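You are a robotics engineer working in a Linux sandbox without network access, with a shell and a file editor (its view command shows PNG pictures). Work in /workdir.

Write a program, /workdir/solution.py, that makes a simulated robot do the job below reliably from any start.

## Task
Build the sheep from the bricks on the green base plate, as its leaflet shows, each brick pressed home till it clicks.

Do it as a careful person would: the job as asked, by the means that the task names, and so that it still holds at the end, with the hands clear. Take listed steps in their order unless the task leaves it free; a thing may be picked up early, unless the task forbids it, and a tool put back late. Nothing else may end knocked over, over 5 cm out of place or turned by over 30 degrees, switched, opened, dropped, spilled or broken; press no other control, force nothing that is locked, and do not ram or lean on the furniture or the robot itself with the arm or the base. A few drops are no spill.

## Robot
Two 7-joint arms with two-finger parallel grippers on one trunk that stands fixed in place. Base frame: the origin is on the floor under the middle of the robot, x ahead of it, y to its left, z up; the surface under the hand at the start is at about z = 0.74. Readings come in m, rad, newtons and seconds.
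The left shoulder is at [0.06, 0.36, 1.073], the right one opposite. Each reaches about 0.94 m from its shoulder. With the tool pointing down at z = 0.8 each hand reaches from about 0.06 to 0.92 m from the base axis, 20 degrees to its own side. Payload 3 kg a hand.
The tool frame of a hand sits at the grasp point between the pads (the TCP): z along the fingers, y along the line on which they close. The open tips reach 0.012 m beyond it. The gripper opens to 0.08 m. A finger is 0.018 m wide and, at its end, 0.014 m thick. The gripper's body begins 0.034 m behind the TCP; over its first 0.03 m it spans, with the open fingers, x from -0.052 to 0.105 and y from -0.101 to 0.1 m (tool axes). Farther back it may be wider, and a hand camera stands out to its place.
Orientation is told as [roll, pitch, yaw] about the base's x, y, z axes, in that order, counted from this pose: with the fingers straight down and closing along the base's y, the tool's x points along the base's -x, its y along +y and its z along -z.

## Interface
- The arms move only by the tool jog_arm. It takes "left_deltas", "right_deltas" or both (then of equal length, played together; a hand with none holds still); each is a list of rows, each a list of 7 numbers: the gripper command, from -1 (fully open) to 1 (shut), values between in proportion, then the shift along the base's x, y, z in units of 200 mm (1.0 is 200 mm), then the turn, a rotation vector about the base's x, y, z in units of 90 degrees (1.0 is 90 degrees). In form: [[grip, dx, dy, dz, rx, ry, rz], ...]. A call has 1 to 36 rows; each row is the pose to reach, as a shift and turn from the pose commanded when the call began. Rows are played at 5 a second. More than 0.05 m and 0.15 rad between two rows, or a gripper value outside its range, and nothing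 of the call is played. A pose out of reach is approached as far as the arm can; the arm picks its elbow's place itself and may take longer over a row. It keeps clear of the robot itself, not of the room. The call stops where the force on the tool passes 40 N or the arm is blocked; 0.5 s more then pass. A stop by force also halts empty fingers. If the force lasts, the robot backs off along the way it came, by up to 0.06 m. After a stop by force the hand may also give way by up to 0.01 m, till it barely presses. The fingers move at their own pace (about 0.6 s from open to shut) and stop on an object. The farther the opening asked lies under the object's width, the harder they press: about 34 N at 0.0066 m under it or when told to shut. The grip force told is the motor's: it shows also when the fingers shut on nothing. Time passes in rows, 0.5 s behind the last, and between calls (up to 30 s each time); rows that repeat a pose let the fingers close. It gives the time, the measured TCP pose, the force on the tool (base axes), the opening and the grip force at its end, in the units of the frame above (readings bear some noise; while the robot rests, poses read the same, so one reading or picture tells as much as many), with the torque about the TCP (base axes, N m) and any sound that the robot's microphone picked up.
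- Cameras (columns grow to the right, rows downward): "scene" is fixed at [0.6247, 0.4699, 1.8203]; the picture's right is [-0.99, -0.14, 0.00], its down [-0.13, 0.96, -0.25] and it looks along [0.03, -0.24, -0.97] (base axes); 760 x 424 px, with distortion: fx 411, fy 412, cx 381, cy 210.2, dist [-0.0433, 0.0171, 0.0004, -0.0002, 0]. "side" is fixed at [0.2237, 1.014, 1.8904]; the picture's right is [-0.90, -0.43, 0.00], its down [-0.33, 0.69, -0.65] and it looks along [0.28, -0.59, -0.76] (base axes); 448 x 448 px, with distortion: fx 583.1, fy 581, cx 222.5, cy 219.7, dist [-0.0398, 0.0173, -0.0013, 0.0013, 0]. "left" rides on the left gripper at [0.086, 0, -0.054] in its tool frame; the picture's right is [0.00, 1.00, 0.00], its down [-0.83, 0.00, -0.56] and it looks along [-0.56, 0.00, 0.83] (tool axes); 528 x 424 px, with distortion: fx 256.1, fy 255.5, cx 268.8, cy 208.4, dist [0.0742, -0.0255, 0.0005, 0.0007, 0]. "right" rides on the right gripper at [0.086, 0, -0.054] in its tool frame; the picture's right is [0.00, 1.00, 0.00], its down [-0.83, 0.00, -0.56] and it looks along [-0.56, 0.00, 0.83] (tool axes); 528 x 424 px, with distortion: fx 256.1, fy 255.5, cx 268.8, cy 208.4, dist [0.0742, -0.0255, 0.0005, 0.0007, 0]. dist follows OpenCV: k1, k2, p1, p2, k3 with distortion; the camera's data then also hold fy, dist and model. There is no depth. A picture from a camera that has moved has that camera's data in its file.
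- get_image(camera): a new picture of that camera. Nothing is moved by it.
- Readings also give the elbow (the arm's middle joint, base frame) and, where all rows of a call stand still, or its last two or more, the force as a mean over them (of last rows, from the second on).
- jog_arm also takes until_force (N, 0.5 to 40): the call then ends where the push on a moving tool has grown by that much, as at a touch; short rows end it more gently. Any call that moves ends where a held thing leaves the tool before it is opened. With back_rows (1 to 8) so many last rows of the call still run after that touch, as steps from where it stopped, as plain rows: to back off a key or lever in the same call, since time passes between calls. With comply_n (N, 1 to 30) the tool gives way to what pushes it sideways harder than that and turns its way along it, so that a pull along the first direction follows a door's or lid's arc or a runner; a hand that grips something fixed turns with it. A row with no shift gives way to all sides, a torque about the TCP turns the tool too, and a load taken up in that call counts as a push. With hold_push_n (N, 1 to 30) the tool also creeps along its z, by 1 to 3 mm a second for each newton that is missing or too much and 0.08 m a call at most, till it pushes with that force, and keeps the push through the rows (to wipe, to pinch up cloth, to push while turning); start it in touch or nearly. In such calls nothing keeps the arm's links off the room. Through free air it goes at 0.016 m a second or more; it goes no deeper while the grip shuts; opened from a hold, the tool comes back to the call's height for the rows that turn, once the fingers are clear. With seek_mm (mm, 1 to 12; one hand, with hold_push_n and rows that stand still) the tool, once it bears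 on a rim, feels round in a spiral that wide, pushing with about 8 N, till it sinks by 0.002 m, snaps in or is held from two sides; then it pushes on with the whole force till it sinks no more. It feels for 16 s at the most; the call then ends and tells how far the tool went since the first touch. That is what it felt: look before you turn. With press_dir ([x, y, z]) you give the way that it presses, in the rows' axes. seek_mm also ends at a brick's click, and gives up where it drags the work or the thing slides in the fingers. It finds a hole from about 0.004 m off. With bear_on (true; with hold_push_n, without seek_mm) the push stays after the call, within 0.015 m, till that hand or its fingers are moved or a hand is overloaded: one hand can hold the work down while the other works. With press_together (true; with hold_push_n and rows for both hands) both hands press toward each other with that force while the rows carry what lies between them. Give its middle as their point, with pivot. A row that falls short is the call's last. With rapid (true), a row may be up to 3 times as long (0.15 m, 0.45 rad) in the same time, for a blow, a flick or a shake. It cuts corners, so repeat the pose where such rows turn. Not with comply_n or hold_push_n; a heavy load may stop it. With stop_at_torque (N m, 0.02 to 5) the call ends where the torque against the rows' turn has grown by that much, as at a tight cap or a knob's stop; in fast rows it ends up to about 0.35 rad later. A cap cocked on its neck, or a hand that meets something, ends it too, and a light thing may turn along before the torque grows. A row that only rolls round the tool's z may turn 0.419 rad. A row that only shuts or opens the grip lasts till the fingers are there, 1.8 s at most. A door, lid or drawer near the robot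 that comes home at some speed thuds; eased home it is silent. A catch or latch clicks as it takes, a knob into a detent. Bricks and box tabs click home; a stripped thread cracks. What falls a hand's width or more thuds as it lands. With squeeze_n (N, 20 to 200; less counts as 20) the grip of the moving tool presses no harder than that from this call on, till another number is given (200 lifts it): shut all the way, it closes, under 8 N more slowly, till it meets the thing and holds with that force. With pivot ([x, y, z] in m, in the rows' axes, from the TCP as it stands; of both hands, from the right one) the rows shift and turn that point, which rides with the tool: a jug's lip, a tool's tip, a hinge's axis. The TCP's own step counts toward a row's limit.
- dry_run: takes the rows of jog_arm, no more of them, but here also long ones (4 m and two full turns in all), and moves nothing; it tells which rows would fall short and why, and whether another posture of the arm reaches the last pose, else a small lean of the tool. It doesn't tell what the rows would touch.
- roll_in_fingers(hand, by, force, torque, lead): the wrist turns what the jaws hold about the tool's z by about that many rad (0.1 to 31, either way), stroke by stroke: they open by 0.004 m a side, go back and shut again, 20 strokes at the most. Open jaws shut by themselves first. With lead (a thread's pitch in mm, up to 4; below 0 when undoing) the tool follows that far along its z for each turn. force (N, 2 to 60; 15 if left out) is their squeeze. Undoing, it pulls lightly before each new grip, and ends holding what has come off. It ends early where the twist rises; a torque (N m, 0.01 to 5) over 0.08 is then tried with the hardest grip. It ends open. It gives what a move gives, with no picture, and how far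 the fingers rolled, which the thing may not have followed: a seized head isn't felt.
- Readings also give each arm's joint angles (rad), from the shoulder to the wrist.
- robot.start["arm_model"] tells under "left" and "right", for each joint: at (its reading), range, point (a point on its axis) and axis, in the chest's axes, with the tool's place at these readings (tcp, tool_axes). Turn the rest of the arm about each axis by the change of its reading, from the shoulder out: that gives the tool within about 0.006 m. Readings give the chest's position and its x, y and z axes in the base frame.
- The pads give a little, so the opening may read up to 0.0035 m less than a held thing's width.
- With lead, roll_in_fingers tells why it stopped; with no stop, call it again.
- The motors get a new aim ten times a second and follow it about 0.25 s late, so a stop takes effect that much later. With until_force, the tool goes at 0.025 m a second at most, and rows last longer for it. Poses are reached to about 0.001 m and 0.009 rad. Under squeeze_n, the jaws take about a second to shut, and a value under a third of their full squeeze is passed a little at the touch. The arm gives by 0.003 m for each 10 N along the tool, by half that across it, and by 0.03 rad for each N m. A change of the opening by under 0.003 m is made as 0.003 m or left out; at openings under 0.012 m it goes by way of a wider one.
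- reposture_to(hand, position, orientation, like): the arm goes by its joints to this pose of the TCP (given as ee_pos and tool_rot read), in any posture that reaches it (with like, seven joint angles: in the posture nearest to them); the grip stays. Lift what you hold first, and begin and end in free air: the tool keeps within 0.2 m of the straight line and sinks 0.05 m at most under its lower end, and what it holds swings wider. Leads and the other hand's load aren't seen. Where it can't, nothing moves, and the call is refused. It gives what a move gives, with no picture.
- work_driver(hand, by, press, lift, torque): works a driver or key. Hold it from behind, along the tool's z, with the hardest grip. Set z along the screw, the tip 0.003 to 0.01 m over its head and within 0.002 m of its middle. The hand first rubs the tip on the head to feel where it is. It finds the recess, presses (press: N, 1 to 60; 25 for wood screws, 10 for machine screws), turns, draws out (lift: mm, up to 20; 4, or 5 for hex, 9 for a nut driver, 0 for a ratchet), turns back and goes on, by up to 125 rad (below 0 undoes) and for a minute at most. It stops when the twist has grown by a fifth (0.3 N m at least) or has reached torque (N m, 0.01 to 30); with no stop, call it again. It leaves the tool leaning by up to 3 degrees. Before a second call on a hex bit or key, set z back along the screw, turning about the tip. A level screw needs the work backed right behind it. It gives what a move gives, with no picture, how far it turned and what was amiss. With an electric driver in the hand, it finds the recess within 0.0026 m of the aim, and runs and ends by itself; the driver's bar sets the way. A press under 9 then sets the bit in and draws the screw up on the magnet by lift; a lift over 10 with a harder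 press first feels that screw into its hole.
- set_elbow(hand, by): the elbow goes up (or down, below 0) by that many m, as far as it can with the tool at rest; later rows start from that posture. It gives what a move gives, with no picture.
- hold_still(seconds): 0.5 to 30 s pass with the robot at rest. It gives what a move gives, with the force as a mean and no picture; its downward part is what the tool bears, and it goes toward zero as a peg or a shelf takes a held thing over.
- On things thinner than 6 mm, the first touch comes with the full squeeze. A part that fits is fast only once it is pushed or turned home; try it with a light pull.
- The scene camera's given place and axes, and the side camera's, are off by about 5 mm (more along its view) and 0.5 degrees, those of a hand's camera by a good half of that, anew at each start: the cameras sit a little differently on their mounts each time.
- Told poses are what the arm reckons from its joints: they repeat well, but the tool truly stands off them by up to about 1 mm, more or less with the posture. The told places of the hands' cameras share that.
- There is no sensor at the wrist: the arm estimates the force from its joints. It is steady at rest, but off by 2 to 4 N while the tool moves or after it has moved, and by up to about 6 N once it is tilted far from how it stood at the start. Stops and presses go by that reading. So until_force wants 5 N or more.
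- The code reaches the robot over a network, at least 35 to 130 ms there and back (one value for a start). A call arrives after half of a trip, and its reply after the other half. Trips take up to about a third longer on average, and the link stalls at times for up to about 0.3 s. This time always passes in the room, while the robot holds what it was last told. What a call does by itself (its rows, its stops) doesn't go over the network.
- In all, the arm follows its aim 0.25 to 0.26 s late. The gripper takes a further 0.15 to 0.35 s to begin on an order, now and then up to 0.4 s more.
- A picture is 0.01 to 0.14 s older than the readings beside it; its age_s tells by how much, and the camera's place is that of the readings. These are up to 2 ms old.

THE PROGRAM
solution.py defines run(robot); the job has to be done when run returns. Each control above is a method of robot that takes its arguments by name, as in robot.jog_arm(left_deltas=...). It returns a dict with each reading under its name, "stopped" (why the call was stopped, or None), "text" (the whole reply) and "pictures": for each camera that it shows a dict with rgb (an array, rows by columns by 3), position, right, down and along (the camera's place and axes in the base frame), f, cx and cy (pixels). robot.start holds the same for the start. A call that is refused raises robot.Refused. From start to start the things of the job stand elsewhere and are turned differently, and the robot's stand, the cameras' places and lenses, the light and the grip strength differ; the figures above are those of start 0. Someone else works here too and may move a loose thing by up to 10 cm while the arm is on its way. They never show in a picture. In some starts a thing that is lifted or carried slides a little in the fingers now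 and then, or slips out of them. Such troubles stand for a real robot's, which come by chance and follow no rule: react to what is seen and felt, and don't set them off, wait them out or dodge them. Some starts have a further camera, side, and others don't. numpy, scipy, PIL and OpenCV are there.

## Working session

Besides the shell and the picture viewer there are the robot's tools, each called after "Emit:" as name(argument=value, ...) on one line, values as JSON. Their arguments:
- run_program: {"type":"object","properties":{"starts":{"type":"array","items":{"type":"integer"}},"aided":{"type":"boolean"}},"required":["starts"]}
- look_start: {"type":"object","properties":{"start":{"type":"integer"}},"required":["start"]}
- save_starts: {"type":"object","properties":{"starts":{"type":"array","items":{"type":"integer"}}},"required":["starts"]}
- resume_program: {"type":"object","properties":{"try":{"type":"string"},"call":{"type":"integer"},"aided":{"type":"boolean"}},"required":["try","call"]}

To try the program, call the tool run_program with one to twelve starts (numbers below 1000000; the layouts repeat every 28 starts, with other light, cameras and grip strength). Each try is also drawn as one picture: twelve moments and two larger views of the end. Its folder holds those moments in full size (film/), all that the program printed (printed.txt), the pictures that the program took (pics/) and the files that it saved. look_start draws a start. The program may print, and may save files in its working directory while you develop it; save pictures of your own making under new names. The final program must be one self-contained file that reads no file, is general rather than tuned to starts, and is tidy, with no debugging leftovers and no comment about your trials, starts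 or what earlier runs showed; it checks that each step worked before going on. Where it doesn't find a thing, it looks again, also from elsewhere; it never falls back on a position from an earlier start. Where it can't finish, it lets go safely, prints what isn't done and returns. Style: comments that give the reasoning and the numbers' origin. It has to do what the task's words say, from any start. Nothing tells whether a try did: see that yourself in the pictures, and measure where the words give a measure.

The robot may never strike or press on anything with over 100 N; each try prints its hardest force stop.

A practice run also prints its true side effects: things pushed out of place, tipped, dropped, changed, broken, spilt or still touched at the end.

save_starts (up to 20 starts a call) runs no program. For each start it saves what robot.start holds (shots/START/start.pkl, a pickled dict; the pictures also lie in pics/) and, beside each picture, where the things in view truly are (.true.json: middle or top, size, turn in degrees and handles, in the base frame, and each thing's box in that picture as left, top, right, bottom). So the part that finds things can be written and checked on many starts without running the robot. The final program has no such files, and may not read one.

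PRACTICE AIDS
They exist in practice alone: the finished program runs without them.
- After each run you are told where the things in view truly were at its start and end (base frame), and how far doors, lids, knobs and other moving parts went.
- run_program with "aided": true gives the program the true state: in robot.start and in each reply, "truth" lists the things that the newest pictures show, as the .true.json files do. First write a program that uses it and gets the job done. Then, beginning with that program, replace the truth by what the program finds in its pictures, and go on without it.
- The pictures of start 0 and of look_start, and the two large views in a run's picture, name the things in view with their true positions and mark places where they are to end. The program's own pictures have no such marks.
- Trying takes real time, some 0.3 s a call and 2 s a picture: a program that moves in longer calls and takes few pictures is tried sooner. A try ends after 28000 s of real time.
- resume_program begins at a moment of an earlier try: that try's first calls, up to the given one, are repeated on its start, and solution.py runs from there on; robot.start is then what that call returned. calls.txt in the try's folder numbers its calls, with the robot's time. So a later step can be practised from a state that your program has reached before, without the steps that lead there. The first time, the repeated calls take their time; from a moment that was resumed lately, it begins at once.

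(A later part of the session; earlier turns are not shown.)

View /workdir/runs/031_start114/film.png

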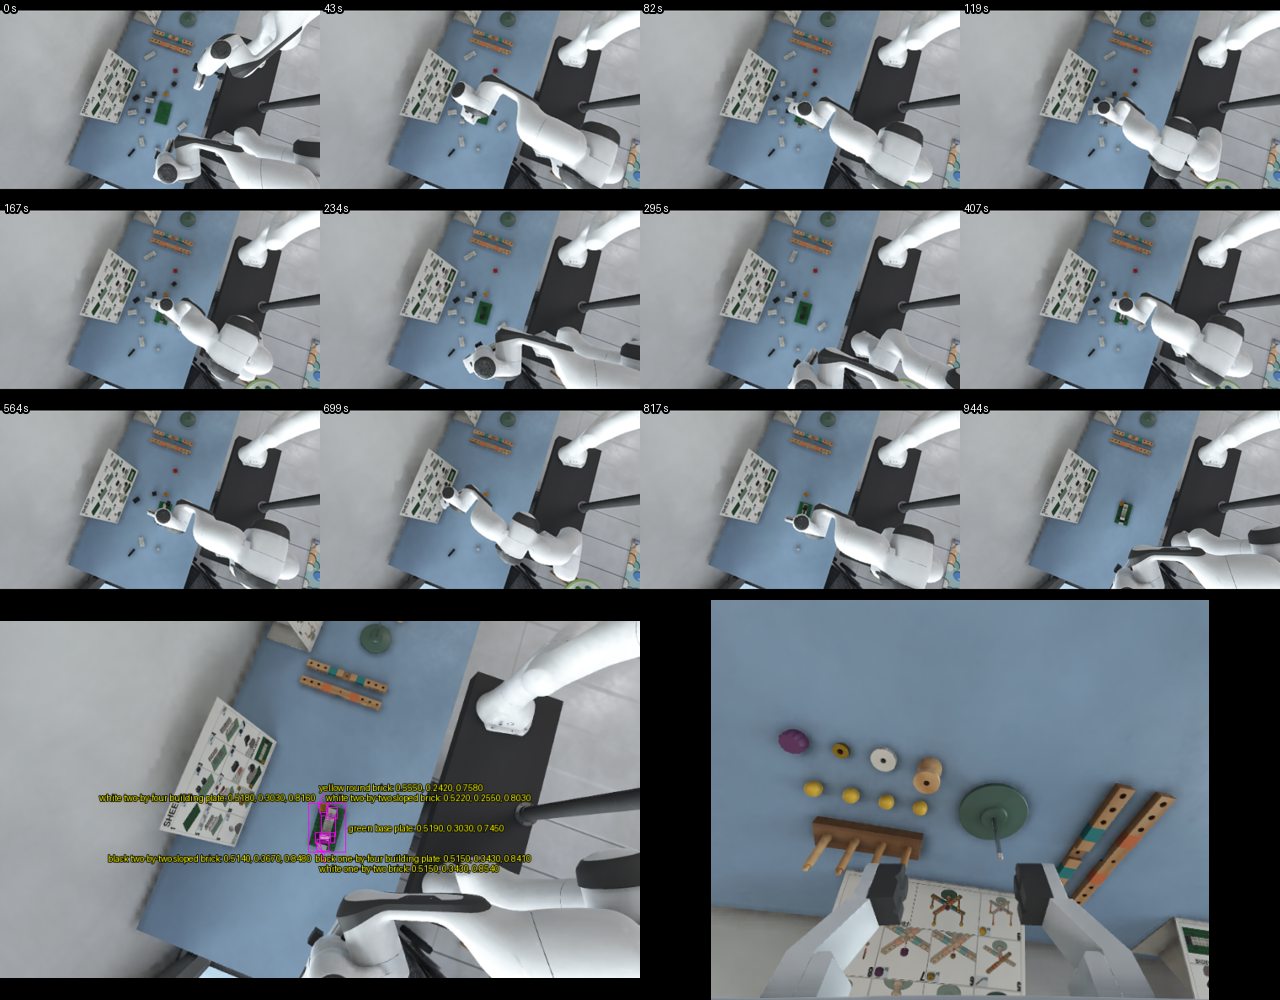

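```bash
cd /workdir && cmp solution.py final_a.py && wc solution.py && ls runs | tail -15 && ls runs/031_start114 && cat runs/031_start114/printed.txt | head -30 && head -30 runs/031_start114/calls.txt && cat build.sh
```

```text
  2103  13203 106603 solution.py
030_start80
030_start82
030_start83
031_start112
031_start114
031_start116
031_start120
031_start121
031_start123
031_start124
031_start127
031_start128
031_start131
031_start134
031_start137
calls.txt
film
film.png
pics
printed.txt
solution.py
The sheep is built.
1 1.2 s jog_arm
2 3.7 s jog_arm
3 7.7 s jog_arm
4 8.7 s jog_arm
5 8.9 s get_image
6 11.1 s jog_arm
7 11.2 s get_image
8 15.6 s jog_arm
9 16.8 s set_elbow
10 18.2 s jog_arm
11 19.2 s set_elbow
12 21.6 s jog_arm
13 21.8 s get_image
14 24.6 s jog_arm
15 24.8 s get_image
16 28.3 s jog_arm
17 28.4 s get_image
18 30.8 s jog_arm
19 31.0 s get_image
20 35.1 s jog_arm
21 35.3 s get_image
22 37.9 s jog_arm
23 38.0 s get_image
24 42.8 s jog_arm
25 43.8 s jog_arm
26 45.1 s jog_arm
27 45.2 s get_image
28 49.3 s jog_arm
29 50.4 s jog_arm
30 50.5 s get_image
#!/bin/bash
cd /workdir; cat src/*.py harness.py > main.py
if [ "$1" = final ]; then cat src/*.py | grep -v '#DEV$' > solution.py; else cp main.py solution.py; fi
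if [ "$1" = prep ]; then echo "ONLY_PREPARE = True" >> solution.py; fi
```

```bash
cd /workdir && cat solution.py | head -700
```

```text
"""Build the leaflet's sheep from loose bricks on the green base plate.

Studs take a brick only within about 0.8 mm, so all is measured from near by with the
hands' cameras, by laying models of the bricks on the edges in their pictures. After a
survey of the table, each brick in the leaflet's order is looked at from above, picked,
looked at again together with the plate, and pressed down till it clicks. Whatever goes
otherwise raises a Snag: the robot then looks at what has changed, gathers a brick that
has fallen, and begins that step afresh.
"""

import contextlib
import functools
import itertools
import re

import cv2
import numpy as np
from scipy.spatial import ConvexHull
from scipy.spatial.transform import Rotation

# ----------------------------------------------------------------------------
# Frames (4 x 4 matrices; metres and radians throughout)
# ----------------------------------------------------------------------------


def frame(xyz=(0, 0, 0), turn=(0, 0, 0)):
    """A frame from its origin and a rotation vector."""
    t = np.eye(4)
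    t[:3, :3] = cv2.Rodrigues(np.array(turn, float))[0]
    t[:3, 3] = xyz
    return t


def flat(x, y, z, yaw):
    return frame((x, y, z), (0, 0, yaw))


def inverse(t):
    r = np.eye(4)
    r[:3, :3] = t[:3, :3].T
    r[:3, 3] = -t[:3, :3].T @ t[:3, 3]
    return r


def apply(t, points):
    return np.asarray(points) @ t[:3, :3].T + t[:3, 3]


def rotvec(t):
    return Rotation.from_matrix(t[:3, :3]).as_rotvec()


def yaw_of(t):
    return np.arctan2(t[1, 0], t[0, 0])


def wrap(angle, period=2 * np.pi):
    return (angle + period / 2) % period - period / 2


def raised(t, height):
    return frame((0, 0, height)) @ t


def box(x, y, z):
    """Corners of a box from its (low, high) extents."""
    return np.array(list(itertools.product(x, y, z)), float)


class Solid:
    """A convex body: its corners and the planes that bound it."""

    def __init__(self, corners, planes=None):
        self.corners = np.asarray(corners, float)
        if planes is None:
            planes = np.unique(ConvexHull(self.corners).equations.round(7), axis=0)
        self.planes = planes

    def moved(self, t):
        return Solid(apply(t, self.corners), self.planes @ inverse(t))

    def surface(self, spacing):
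        """Points spread over its faces."""
        axes = [np.linspace(low, high, int((high - low) / spacing) + 2)
                for low, high in zip(self.corners.min(axis=0), self.corners.max(axis=0))]
        grid = np.stack(np.meshgrid(*axes), axis=-1).reshape(-1, 3)
        return np.vstack([self.corners, grid[np.abs(self.depth(grid)) < spacing / 3]])

    def lift_needed(self, points, margin):
        """How far the points must rise to pass over the body, grown by margin."""
        low, high = self.corners.min(axis=0) - margin, self.corners.max(axis=0) + margin
        points = points[(points < high).all(axis=1) & (points[:, :2] > low[:2]).all(axis=1)]
        planes = self.planes[self.planes[:, 2] > -0.01]
        within = margin - points @ planes[:, :3].T - planes[:, 3]
        return (within / np.maximum(planes[:, 2], 1e-6)).min(axis=1).max(initial=0.0)

    def heights_at(self, x, y):
        """Where a plumb line enters the body from below, and where it leaves it."""
        planes = self.planes[np.abs(self.planes[:, 2]) > 0.01]
        z = -planes @ (x, y, 0, 1) / planes[:, 2]
        return z[planes[:, 2] < 0].max(), z[planes[:, 2] > 0].min()

    def depth(self, points):
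        """How deep each point lies inside the body; below 0 outside."""
        return -(points @ self.planes[:, :3].T + self.planes[:, 3]).max(axis=-1)

    def hides(self, points, eye, margin):
        """Which points the body, grown by margin, hides from the eye."""
        out = points @ self.planes[:, :3].T + self.planes[:, 3] - margin
        rate = (eye - points) @ self.planes[:, :3].T
        cross = -out / np.where(np.abs(rate) < 1e-12, 1e-12, rate)
        enter = np.where(rate < 0, cross, 0).max(axis=1)
        leave = np.where(rate >= 0, cross, 1).min(axis=1)
        return np.maximum(enter, 0) < leave


# ----------------------------------------------------------------------------
# The bricks
# ----------------------------------------------------------------------------

TABLE = 0.74          # the height of its top
PITCH = 0.016         # from stud to stud
LAYER = 0.0064        # a plate's height; a brick has three
PLAY = 0.00027        # a bevelled wall shows this far inside the stud grid
STUD_HEIGHT = 0.004
STUD_RADIUS = 0.0047
HOLE_RADIUS = 0.00285
SLOPE_LIP = 0.007     # the upright strip at the foot of a slope


class Model:
    """Bodies, studs and the edges a camera can see, in a frame of their own.

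    Each row of edges is one sample: its point, its tangent, and 1 if the edge is
    known to be darker on its inner side, as the rim of a stud's hole is.
    """

    def __init__(self, solids, studs, edges):
        self.solids, self.studs, self.edges = solids, studs, edges

    def moved(self, t):
        edges = np.c_[apply(t, self.edges[:, :3]), self.edges[:, 3:6] @ t[:3, :3].T, self.edges[:, 6]]
        return Model([s.moved(t) for s in self.solids], apply(t, self.studs), edges)

    def __add__(self, other):
        return Model(self.solids + other.solids, np.vstack([self.studs, other.studs]),
                     np.vstack([self.edges, other.edges]))

    def seen_edges(self, eye, blockers=()):
        """The edge samples in sight of the eye; blockers are other solids."""
        edges = self.edges
        for solids, margin in ((self.solids, -0.00015), (blockers, 0.0005)):
            for solid in solids:
                edges = edges[~solid.hides(edges[:, :3], eye, margin)]
        # A stud's hole shows only from above it.
        sight = eye - edges[:, :3]
        shown = (edges[:, 6] == 0) | (sight[:, 2] > 0.15 * np.linalg.norm(sight, axis=1))
        edges, sight = edges[shown], sight[shown]
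        # A stud hides a point if the line of sight passes it below its top.
        if len(self.studs) and len(edges) and sight[:, 2].min() > 0:
            run = sight[:, None, :2] / sight[:, None, 2:]
            away = self.studs[None] - edges[:, None, :3]
            rise = (away[..., :2] * run).sum(-1) / np.maximum((run ** 2).sum(-1), 1e-9)
            top = away[..., 2] + STUD_HEIGHT
            rise = np.clip(rise, np.maximum(away[..., 2], 0), top)
            miss = np.linalg.norm(away[..., :2] - run * rise[..., None], axis=-1)
            edges = edges[~((miss < STUD_RADIUS + 0.0003) & (top > 0.0005)).any(axis=1)]
        return edges


def line_samples(a, b, dark=False):
    """A sample each millimetre, sparing the corners, where edges meet."""
    a, b = np.array(a, float), np.array(b, float)
    length = np.linalg.norm(b - a)
    along = np.arange(0.001, length - 0.0008, 0.001)[:, None]
    way = (b - a) / length
    return np.c_[a + along * way, np.tile([*way, dark], (len(along), 1))]


def circle_samples(middle, radius, count, dark=False):
    angle = (np.arange(count) + 0.5) * 2 * np.pi / count
    cos, sin, zero = np.cos(angle), np.sin(angle), np.zeros(count)
    return np.c_[middle + radius * np.c_[cos, sin, zero], -sin, cos, zero, zero + dark]


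class Shape:
    """A kind of brick. Its frame sits in the middle of its underside, x along
    its length; a slope falls toward +x."""

    def __init__(self, long, wide, layers, form="box"):
        self.form, self.height, self.thin = form, layers * LAYER, layers == 1
        self.half = np.array([long, wide]) * PITCH / 2 - PLAY
        self.size = np.array([*2 * self.half, self.height + STUD_HEIGHT])
        self.middle = np.array([0, 0, self.size[2] / 2])
        # The turn after which the shape looks the same again.
        self.period = 2 * np.pi / (1 if form == "slope" else 4 if long == wide else 2)
        (hx, hy), h = self.half, self.height
        columns = (np.arange(long) - (long - 1) / 2) * PITCH
        rows = (np.arange(wide) - (wide - 1) / 2) * PITCH
        if form == "round":
            edges = [circle_samples((0, 0, z), hx, 96) for z in (0, h)]
            corners = np.vstack([circle_samples((0, 0, z), hx, 24)[:, :3] for z in (0, h)])
        else:
            side = [(-hx, 0), (hx, 0), (hx, h), (-hx, h)]
            if form == "slope":
                side[2:3] = [(hx, SLOPE_LIP), (0, h)]
                columns = columns[:1]
            corners = [(x, y, z) for x, z in side for y in (-hy, hy)]
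            edges = [line_samples((x, -hy, z), (x, hy, z)) for x, z in side]
            for (x0, z0), (x1, z1) in zip(side, side[1:] + side[:1]):
                edges += [line_samples((x0, y, z0), (x1, y, z1)) for y in (-hy, hy)]
        studs = np.array([(x, y, h) for x in columns for y in rows])
        edges += [circle_samples(s + (0, 0, STUD_HEIGHT), HOLE_RADIUS, 16, True) for s in studs]
        self.model = Model([Solid(corners)], studs, np.vstack(edges))
        ring = np.vstack([circle_samples((0, 0, z), STUD_RADIUS, 8)[:, :3]
                          for z in (0, STUD_HEIGHT)])
        self.outlines = [self.model.solids[0].corners] + [s + ring for s in studs]
        self.hull = Solid(np.vstack(self.outlines))
        self.skin = self.hull.surface(0.006)

    def between_walls(self, axis):
        """The part that lies between two opposite faces, where jaws can hold it. From
        front to back, that is no more of a slope than the strip at its foot."""
        extents = [(-self.half[0], self.half[0]), (-self.half[1], self.half[1]), (0, self.height)]
        if self.form == "slope" and axis == 0:
            extents[2] = (0, SLOPE_LIP)
        if self.form == "slope" and axis == 2:
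            extents[0] = (-self.half[0], 0)
        return Solid(box(*extents))


BASE = Shape(10, 6, 1)
SHAPES = {
    "2x2 brick": Shape(2, 2, 3), "2x3 brick": Shape(3, 2, 3), "2x4 brick": Shape(4, 2, 3),
    "1x2 brick": Shape(2, 1, 3), "slope": Shape(2, 2, 3, "slope"),
    "round brick": Shape(2, 2, 3, "round"), "2x2 plate": Shape(2, 2, 1),
    "2x4 plate": Shape(4, 2, 1), "2x6 plate": Shape(6, 2, 1), "1x4 plate": Shape(4, 1, 1),
}


class Step:
    """One brick of the leaflet and its seat in the base plate's frame. Where it
    goes in beside another, aside is the way that leads off that one."""

    def __init__(self, colour, shape, x, y, layer, quarter_turns=0, aside=(0, 0)):
        self.kind, self.shape = (colour, shape), SHAPES[shape]
        self.name, self.aside = f"{colour} {shape}", np.array([*aside, 0.0])
        self.seat = flat(x * PITCH, y * PITCH, (1 + layer) * LAYER, quarter_turns * np.pi / 2)

    def studs_under(self, studs):
        """Those of the studs that this brick sits on."""
        local = np.abs(apply(inverse(self.seat), studs))
        return studs[(local < [*self.shape.half, 0.001]).all(axis=1)]


# The leaflet's steps 2 to 10, in its order (step 1 is the base plate). A brick's
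# middle is counted in studs from the plate's middle, x toward the sheep's head,
# and its underside in plate heights above the plate.
SHEEP = [
    Step("black", "2x2 brick", -2, 0, 0),                      # 2: hind legs
    Step("black", "2x2 brick", 2, 0, 0),                       #    forelegs
    Step("white", "2x6 plate", 0, 0, 3),                       # 3: belly
    Step("white", "2x4 brick", -2, 0, 4),                      # 4: lower body
    Step("white", "2x4 brick", 2, 0, 4, aside=(1, 0)),
    Step("white", "slope", -3, 0, 7, 2),                       # 5: rump
    Step("white", "2x4 brick", 0, 0, 7, aside=(1, 0)),         #    upper body
    Step("white", "2x2 brick", 3, 0, 7, aside=(1, 0)),
    Step("white", "2x4 plate", 0, 0, 10),                      # 6: back
    Step("red", "2x2 plate", 3, 0, 10, aside=(1, 0)),          #    collar
    Step("black", "2x3 brick", 3.5, 0, 11),                    # 7: head
    Step("black", "1x4 plate", 2.5, 0, 14, 1),                 # 8: ears
    Step("black", "slope", 4, 0, 14, aside=(1, 0)),            #    face
    Step("white", "1x2 brick", 2.5, 0, 15, 1, aside=(-1, 0)),  # 9: tuft
    Step("yellow", "round brick", -4, -2, 0, aside=(0, -1)),   # 10: by the rump
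]
KINDS = sorted({step.kind for step in SHEEP})
# BUILT[n] is the base plate with the first n bricks on it.
BUILT = list(itertools.accumulate((step.shape.model.moved(step.seat) for step in SHEEP),
                                  initial=BASE.model))


# ----------------------------------------------------------------------------
# The hand (tool axes: z along the fingers, y across the jaws, the camera at +x)
# ----------------------------------------------------------------------------

TIP = 0.012           # the fingertips reach this far beyond the tool's origin
FULL_OPENING = 0.08
# The gripper's body, the camera, the box opposite it, and the wrist.
HAND_BODY = np.vstack([Solid(box(*extents)).surface(0.01) for extents in (
    ((-0.025, 0.025), (-0.101, 0.101), (-0.115, -0.034)),
    ((0.025, 0.105), (-0.017, 0.017), (-0.095, -0.054)),
    ((-0.052, -0.025), (-0.017, 0.017), (-0.095, -0.054)),
    ((-0.06, 0.06), (-0.06, 0.06), (-0.25, -0.115)))])


def finger_solids(opening):
    """Each finger as its pad and the shank that flares out above it."""
    solids = []
    for side in (-1, 1):
        y = side * (opening / 2 + np.array([0, 0.0145, 0.006, 0.011, 0.027]))
        solids.append(Solid(box((-0.009, 0.009), y[:2], (-0.007, TIP))))
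        solids.append(Solid(np.vstack([box((-0.009, 0.009), (y[2], y[1]), (-0.006,)),
                                       box((-0.011, 0.011), y[3:], (-0.022, -0.04))])))
    return solids


@functools.lru_cache(maxsize=64)
def hand_points(opening):
    """Points all over the hand, to test it against what stands on the table."""
    return np.vstack([HAND_BODY, *(finger.surface(0.005) for finger in finger_solids(opening))])


def pad_edges(opening):
    """The outline of the dark rubber pads as the hand's camera sees it, run round
    anticlockwise. The sizes are measured on the gripper."""
    half, top, end = 0.009, -0.006, 0.0089
    edges = []
    for side in (-1, 1):
        inner, back, side_back = side * (opening / 2 + np.array([0.002, 0.0085, 0.0094]))
        for a, b in (((half, inner, end), (half, side_back, end)),
                     ((half, side_back, end), (half, side_back, top)),
                     ((half, back, top), (-half, back, top)),
                     ((-half, back, top), (-half, inner, top))):
            edges.append(line_samples(*(a, b)[::-side], dark=True))
    return np.vstack(edges)


# ----------------------------------------------------------------------------
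# Pictures, and fitting models to their edges
# ----------------------------------------------------------------------------


class View:
    """A picture with its camera's frame (x right, y down, z along the view)."""

    def __init__(self, picture, tool, mount, opening):
        self.tool, self.camera = tool, tool @ mount
        self.fingers = [solid.moved(tool) for solid in finger_solids(opening)]
< truncated lines 339-388 >
...linalg.norm(along, axis=1, keepdims=True), 1e-9)
        return at, np.c_[-along[:, 1], along[:, 0]]

    def contrast(self, at, normals, dark, reach):
        """Offsets across each edge (pixels) and the colour's slope at them."""
        offsets = np.arange(-reach - 0.5, reach + 0.6, 0.5)
        spots = at[:, None] + normals[:, None] * offsets[:, None]
        sideways = 0.8 * np.c_[normals[:, 1], -normals[:, 0]][:, None]
        colour = sum(cv2.remap(self.image, (spots + k * sideways).astype(np.float32), None,
                               cv2.INTER_CUBIC, borderMode=cv2.BORDER_REPLICATE)
                     for k in (-1, 0, 1)) / 3
        return offsets[1:-1], steepness(colour[:, 2:] - colour[:, :-2], dark[:, None])


FAINT_EDGE = 5.0  # grey levels a pixel: some five times what the grain gives
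# The share of a model's edges that is found. The right thing gives 0.5 to 0.8, and down
# to 0.3 where it is black on black or white on white; a wrong place gives about 0.2.
GOOD_FIT, POOR_FIT, CHANCE_FIT = 0.42, 0.27, 0.2


def steepness(change, dark):
    """The size of a change of colour. Where the inner side is known to be dark,
    only a rise counts; that tells a hole's rim from the stud's outer edge."""
    fits = (dark == 0) | (change.sum(axis=-1) > 0)
    return np.linalg.norm(change, axis=-1) * fits


def sureness(slope):
    return slope ** 2 / (slope ** 2 + FAINT_EDGE ** 2)


def edge_offsets(view, at, normals, dark, reach):
    """For each sample the offset to the clearest edge nearby, and how sure that is."""
    offsets, slope = view.contrast(at, normals, dark, np.ceil(reach) + 0.5)
    left, mid, right = slope[:, :-2], slope[:, 1:-1], slope[:, 2:]
    peak = (mid >= left) & (mid > right)
    bend = np.minimum(left - 2 * mid + right, -1e-6)
    where = offsets[1:-1] + np.clip(0.25 * (left - right) / bend, -0.25, 0.25)
    merit = peak * np.sqrt(mid) * sureness(mid) * np.exp(-(where / reach) ** 2)
    best = np.arange(len(at)), merit.argmax(axis=1)
    return where[best], (peak * sureness(mid))[best]


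def fit_edges(terms, spread, reaches=(2, 1.5, 1, 1)):
    """Find the parameters that lay model edges on the edges of pictures.

    terms holds (view, edges, function from the parameters to the model's frame
    in the camera's). The parameters start at 0, and spread tells how far each
    is expected to stray from there. Each round seeks the edges within one of the
    reaches (pixels). Gives the parameters and the share of edge found.
    """
    spread = np.array(spread, float)
    x = np.zeros(len(spread))
    terms = [term for term in terms if len(term[1])]
    if not terms:
        return x, 0.0
    for reach in reaches:
        rows, misses, weights = [], [], []
        for view, edges, to_camera in terms:
            now = to_camera(x)
            at, normals = view.across(edges, now)
            offset, sure = edge_offsets(view, at, normals, edges[:, 6], reach)
            row = np.zeros((len(at), len(x)))
            for k, nudge in enumerate(np.eye(len(x)) * 1e-5):
                nudged = to_camera(x + nudge)
                if not np.array_equal(nudged, now):
                    shift = view.pixels(apply(nudged, edges[:, :3])) - at
                    row[:, k] = (shift * normals).sum(axis=1) / 1e-5
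            rows.append(row)
            misses.append(offset)
            weights.append(sure)
        rows, misses, weights = np.vstack(rows), np.hstack(misses), np.hstack(weights)
        change = np.zeros(len(x))
        for _ in range(6):
            # Cauchy weights shed samples that caught a wrong edge. A sample counts
            # as good to one pixel only, since its neighbours share its error.
            w = weights / (1 + ((misses - rows @ change) / (0.4 * reach)) ** 2)
            change = np.linalg.solve(rows.T @ (rows * w[:, None]) + np.diag(spread ** -2),
                                     rows.T @ (w * misses) - x / spread ** 2)
        x += change
    return x, float(np.mean(weights * np.exp(-((misses - rows @ change) / 0.7) ** 2)))


def best_pose(view, edges, poses):
    """Of many poses of a model, the one whose edges meet the most contrast."""
    if len(edges) == 0:
        return poses[len(poses) // 2]
    edges = edges[np.random.default_rng(0).permutation(len(edges))[:400]]
    points = edges[:, :3]
    to_camera = inverse(view.camera) @ np.array(poses)
    _, normals = view.across(edges, to_camera[len(poses) // 2])
    at = view.pixels(points @ to_camera[:, :3, :3].transpose(0, 2, 1) + to_camera[:, None, :3, 3])
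    ahead, behind = (cv2.remap(view.image, (at + k * normals).astype(np.float32), None,
                               cv2.INTER_LINEAR, borderMode=cv2.BORDER_REPLICATE)
                     for k in (0.7, -0.7))
    slope = steepness(ahead - behind, edges[:, 6]) / 1.4
    return poses[(slope / (slope + 2 * FAINT_EDGE)).mean(axis=1).argmax()]


def steps_within(limit, step):
    count = int(round(limit / step))
    return np.arange(-count, count + 1) * step


def slid(pose, x, y, yaw):
    """A pose shifted over the table and turned about its own origin."""
    moved = frame(turn=(0, 0, yaw)) @ pose
    moved[:3, 3] = pose[:3, 3] + (x, y, 0)
    return moved


def fit_on_table(view, model, pose, shift=0.003, turn=0.05, blockers=()):
    """Refine the pose of a thing that lies on the table; gives it and its quality."""
    pixel = np.linalg.norm(view.eye - pose[:3, 3]) / view.focal[0]
    size = np.linalg.norm(model.edges[:, :2], axis=1).max()
    grid = steps_within(shift, max(pixel, shift / 8))
    turned = [slid(pose, 0, 0, yaw) for yaw in steps_within(turn, max(pixel / size, turn / 6))]
    shifts = np.zeros((len(grid) ** 2, 4, 4))
    shifts[:, :2, 3] = list(itertools.product(grid, grid))
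    pose = best_pose(view, view.edges_of(model, pose, blockers),
                     (np.array(turned)[:, None] + shifts).reshape(-1, 4, 4))
    back = inverse(view.camera)
    x, quality = fit_edges([(view, view.edges_of(model, pose, blockers),
                             lambda x: back @ slid(pose, *x))], (0.005, 0.005, 0.2))
    return slid(pose, *x), quality


def fit_in_space(views, model, pose, spread, blockers=(), **options):
    """Refine a pose in all six ways; spread holds three shifts and three turns."""
    x, quality = fit_edges([(view, view.edges_of(model, pose, blockers),
                             lambda x, seen=inverse(view.camera) @ pose: seen @ frame(x[:3], x[3:]))
                            for view in views], spread, **options)
    return pose @ frame(x[:3], x[3:]), quality


def told_camera(picture):
    u, _, vt = np.linalg.svd(np.array([picture[k] for k in ("right", "down", "along")]).T)
    camera = np.eye(4)
    camera[:3, :3], camera[:3, 3] = u @ vt, picture["position"]
    return camera


def fit_mount(view, opening):
    """Where the camera truly sits on the hand, from where it sees the pads.

    Its told place is off by some 3 mm and 0.3 degrees. The pads fix it best right
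    between the jaws, which is where it matters. Gives the mount and its quality.
    """
    edges, grid = pad_edges(opening), steps_within(0.011, 0.0008)
    shifts = np.tile(np.eye(4), (len(grid) ** 3, 1, 1))
    shifts[:, :3, 3] = list(itertools.product(grid, grid, grid))
    seen = inverse(view.camera) @ best_pose(view, edges, view.tool @ shifts)
    x, quality = fit_edges([(view, edges, lambda x: frame(x[:3], x[3:]) @ seen)],
                           [0.003] * 6)
    return inverse(frame(x[:3], x[3:]) @ seen), quality


def level_mount(view, opening, model, plate):
    """A better mount from the pads and the base plate together. The plate is
    wide and lies at a known height, so it tells the distance that the pads can't."""
    seen, lying = inverse(view.camera) @ view.tool, inverse(view.tool)
    x, _ = fit_edges([(view, pad_edges(opening), lambda x: seen @ frame(x[:3], x[3:6])),
                      (view, view.edges_of(model, plate),
                       lambda x: seen @ frame(x[:3], x[3:6]) @ lying @ slid(plate, *x[6:]))],
                     [0.003] * 6 + [0.005, 0.005, 0.1])
    return inverse(seen @ frame(x[:3], x[3:6]))


# ----------------------------------------------------------------------------
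# Moving a hand. Its pose is (x, y, z, yaw, tilt): the jaws always stay level,
# and a tilt above 0 swings the camera up, so that it looks more steeply down.
# ----------------------------------------------------------------------------

UP = np.array([0, 0, 1.0, 0, 0])
JAW_ROOM = 0.008  # the jaws open this much wider than a brick
EMPTY = 0.004     # jaws that have shut this far hold nothing
UPPER_ARM, FOREARM = 0.327, 0.393  # from joint to joint, by the arm's model


class Snag(Exception):
    """Something went otherwise than planned, so the step must be begun afresh."""


class Stopped(Snag):
    """The hand has met something."""


class OutOfReach(Snag):
    """The arm has fallen short of a pose."""


class Lost(Snag):
    """A brick lies in some unknown way near a spot; with None for that, anywhere."""

    def __init__(self, step, spot):
        super().__init__(f"the {step.name} has gone astray")
        self.step, self.spot = step, spot


def tool_frame(pose):
    return flat(*pose[:4]) @ frame(turn=(0, pose[4], 0)) @ np.diag([-1.0, 1, -1, 1])


def pose_of(tool):
    yaw = np.arctan2(-tool[0, 1], tool[1, 1])
    forward = tool[0, 2] * np.cos(yaw) + tool[1, 2] * np.sin(yaw)
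    return np.array([*tool[:3, 3], yaw, np.arctan2(-forward, -tool[2, 2])])


def pose_bringing(held, target):
    """The hand's pose that brings a brick, held thus in the tool's frame, to the target."""
    pose = pose_of(target @ inverse(held))
    pose[:3] += target[:3, 3] - (tool_frame(pose) @ held)[:3, 3]
    return pose


def jaw_width(shape, held):
    """The width of a brick between the jaws, as held in the tool's frame."""
    return shape.size[np.abs(held[1, :3]).argmax()]


def squared(shape, lying):
    """How a brick is held, in the tool's frame, once the jaws have shut on it as it
    lay: they turn it till its walls are flat on the pads, and centre it."""
    line = lying[1, :3]
    axis = np.abs(line).argmax()
    wall = lying[:3, :3] @ (line * ((1, 1, 0) if shape.form == "round" and axis < 2 else np.eye(3)[axis]))
    turn = np.cross(wall, (0, 1, 0))
    held = frame(turn=turn * np.arctan2(np.linalg.norm(turn), wall[1]) / max(np.linalg.norm(turn), 1e-9)) @ lying
    held[1, 3] -= apply(held, shape.middle)[1]
    return held


def is_near(pose, other, shift, turn):
    return (np.abs(pose - other) < [shift] * 3 + [turn] * 2).all()


def between(start, goal, count):
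    """Even steps from start to goal, without the start."""
    return np.linspace(start, goal, int(np.ceil(max(count, 1))) + 1)[1:]


class Hand:
    """One arm with its gripper and camera. While it holds a brick, load is that
    brick's step and held its pose in the tool's frame."""

    def __init__(self, robot, side):
        self.robot, self.side = robot, side
        model = robot.start["arm_model"][side]
        self.shoulder = np.add(model["point"][0], robot.start["chest position"])
        # The last joint turns 164 degrees either way from this yaw (counted from
        # the direction in which the arm points).
        self.middle_yaw = np.mean(model["range"][6]) * np.sign(model["axis"][6][2])
        self.easy_joints = robot.start[f"{side}_joint angles"]
        self.sounds, self.load, self.held, self.unreached = [], None, None, []
        self.note(robot.start)
        self.aim, self.commanded, self.asked_opening = self.pose, self.tool, self.opening
        self.mount = inverse(self.tool) @ told_camera(robot.start["pictures"][side])
        self.calibrated = self.levelled = self.stuck = False
        self.bias = np.zeros(2)  # how far seats prove to lie off where they are seen: ahead, left

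    def note(self, reply):
        turn = Rotation.from_euler("xyz", reply[f"{self.side}_tool_rot"]).as_rotvec()
        self.tool = frame(reply[f"{self.side}_ee_pos"], turn) @ tool_frame(np.zeros(5))
        self.pose = self.unwound(pose_of(self.tool))
        self.opening = reply[f"{self.side}_opening"]
        _, _, self.upper_arm_roll, _, self.forearm_roll, *_ = reply[f"{self.side}_joint angles"]
        self.force = np.array(reply[f"{self.side}_contact_force"])
        self.sounds += re.findall("click|pop", str(reply.get("heard", "")))

    def polar(self, pose):
        """A pose as (radius, bearing, z, twist, tilt) about the shoulder; the twist
        tells how far the wrist stands from the middle of its range."""
        x, y = pose[:2] - self.shoulder[:2]
        bearing = np.arctan2(y, x)
        return np.array([np.hypot(x, y), bearing, pose[2],
                         wrap(pose[3] - bearing - self.middle_yaw), pose[4]])

    def from_polar(self, polar):
        radius, bearing, z, twist, tilt = polar
        x, y = self.shoulder[:2] + radius * np.array([np.cos(bearing), np.sin(bearing)])
        return np.array([x, y, z, bearing + self.middle_yaw + twist, tilt])

    def unwound(self, pose):
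        """The same pose with its yaw counted as the wrist must turn to get there."""
        return self.from_polar(self.polar(pose))

    def reaches(self, pose, spare=0.0):
        """Whether the arm can take a pose with its elbow up. By its model the wrist's joint
        lies 0.207 m behind the tool and 0.088 m aside, and gets 0.2 to 0.719 m from the shoulder."""
        axis = tool_frame(pose)[:3, 2]
        out = pose[:3] - 0.207 * axis - self.shoulder
        aside = out - axis * (out @ axis)
        wrist = out - 0.088 * aside / np.linalg.norm(aside)
        stretch = np.linalg.norm(wrist)
        # Swung in by more than 1.1 rad, the elbow comes too near the trunk.
        inward = -np.sign(self.shoulder[1]) * np.arctan2(wrist[1], wrist[0])
        if inward > 1.1 or not 0.215 + spare < stretch < 0.712 - spare:
            return False
        # The forearm's axis is kinked by 0.21 rad against the line from the elbow.
        dip = np.arcsin(-wrist[2] / stretch) + 0.21 + np.arccos(
            (FOREARM ** 2 + stretch ** 2 - UPPER_ARM ** 2) / (2 * FOREARM * stretch))
        forearm = flat(0, 0, 0, np.arctan2(wrist[1], wrist[0])) @ frame(turn=(0, dip, 0))
        _, swerve, rise = axis @ forearm[:3, :3]
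        # The wrist lifts the fingers 0.58 rad out of that line at most. It can point them
        # sideways only while they hang below it, or it flips over; and that twists the tool.
        return (rise < 0.48 - 3 * spare and abs(swerve) < 0.2 + 2 * max(0.1 - rise, 0)
                and abs(self.polar(pose)[3] + 1.2 * swerve) < 2.65 - 5 * spare
                and not any(is_near(self.unwound(pose), other, 0.02, 0.15) for other in self.unreached))

    def row(self, shift, turn):
        """A row of jog_arm, which counts in units of 0.2 m and 90 degrees."""
        grip = float(np.clip(1 - 2 * self.asked_opening / FULL_OPENING, -1, 1))
```

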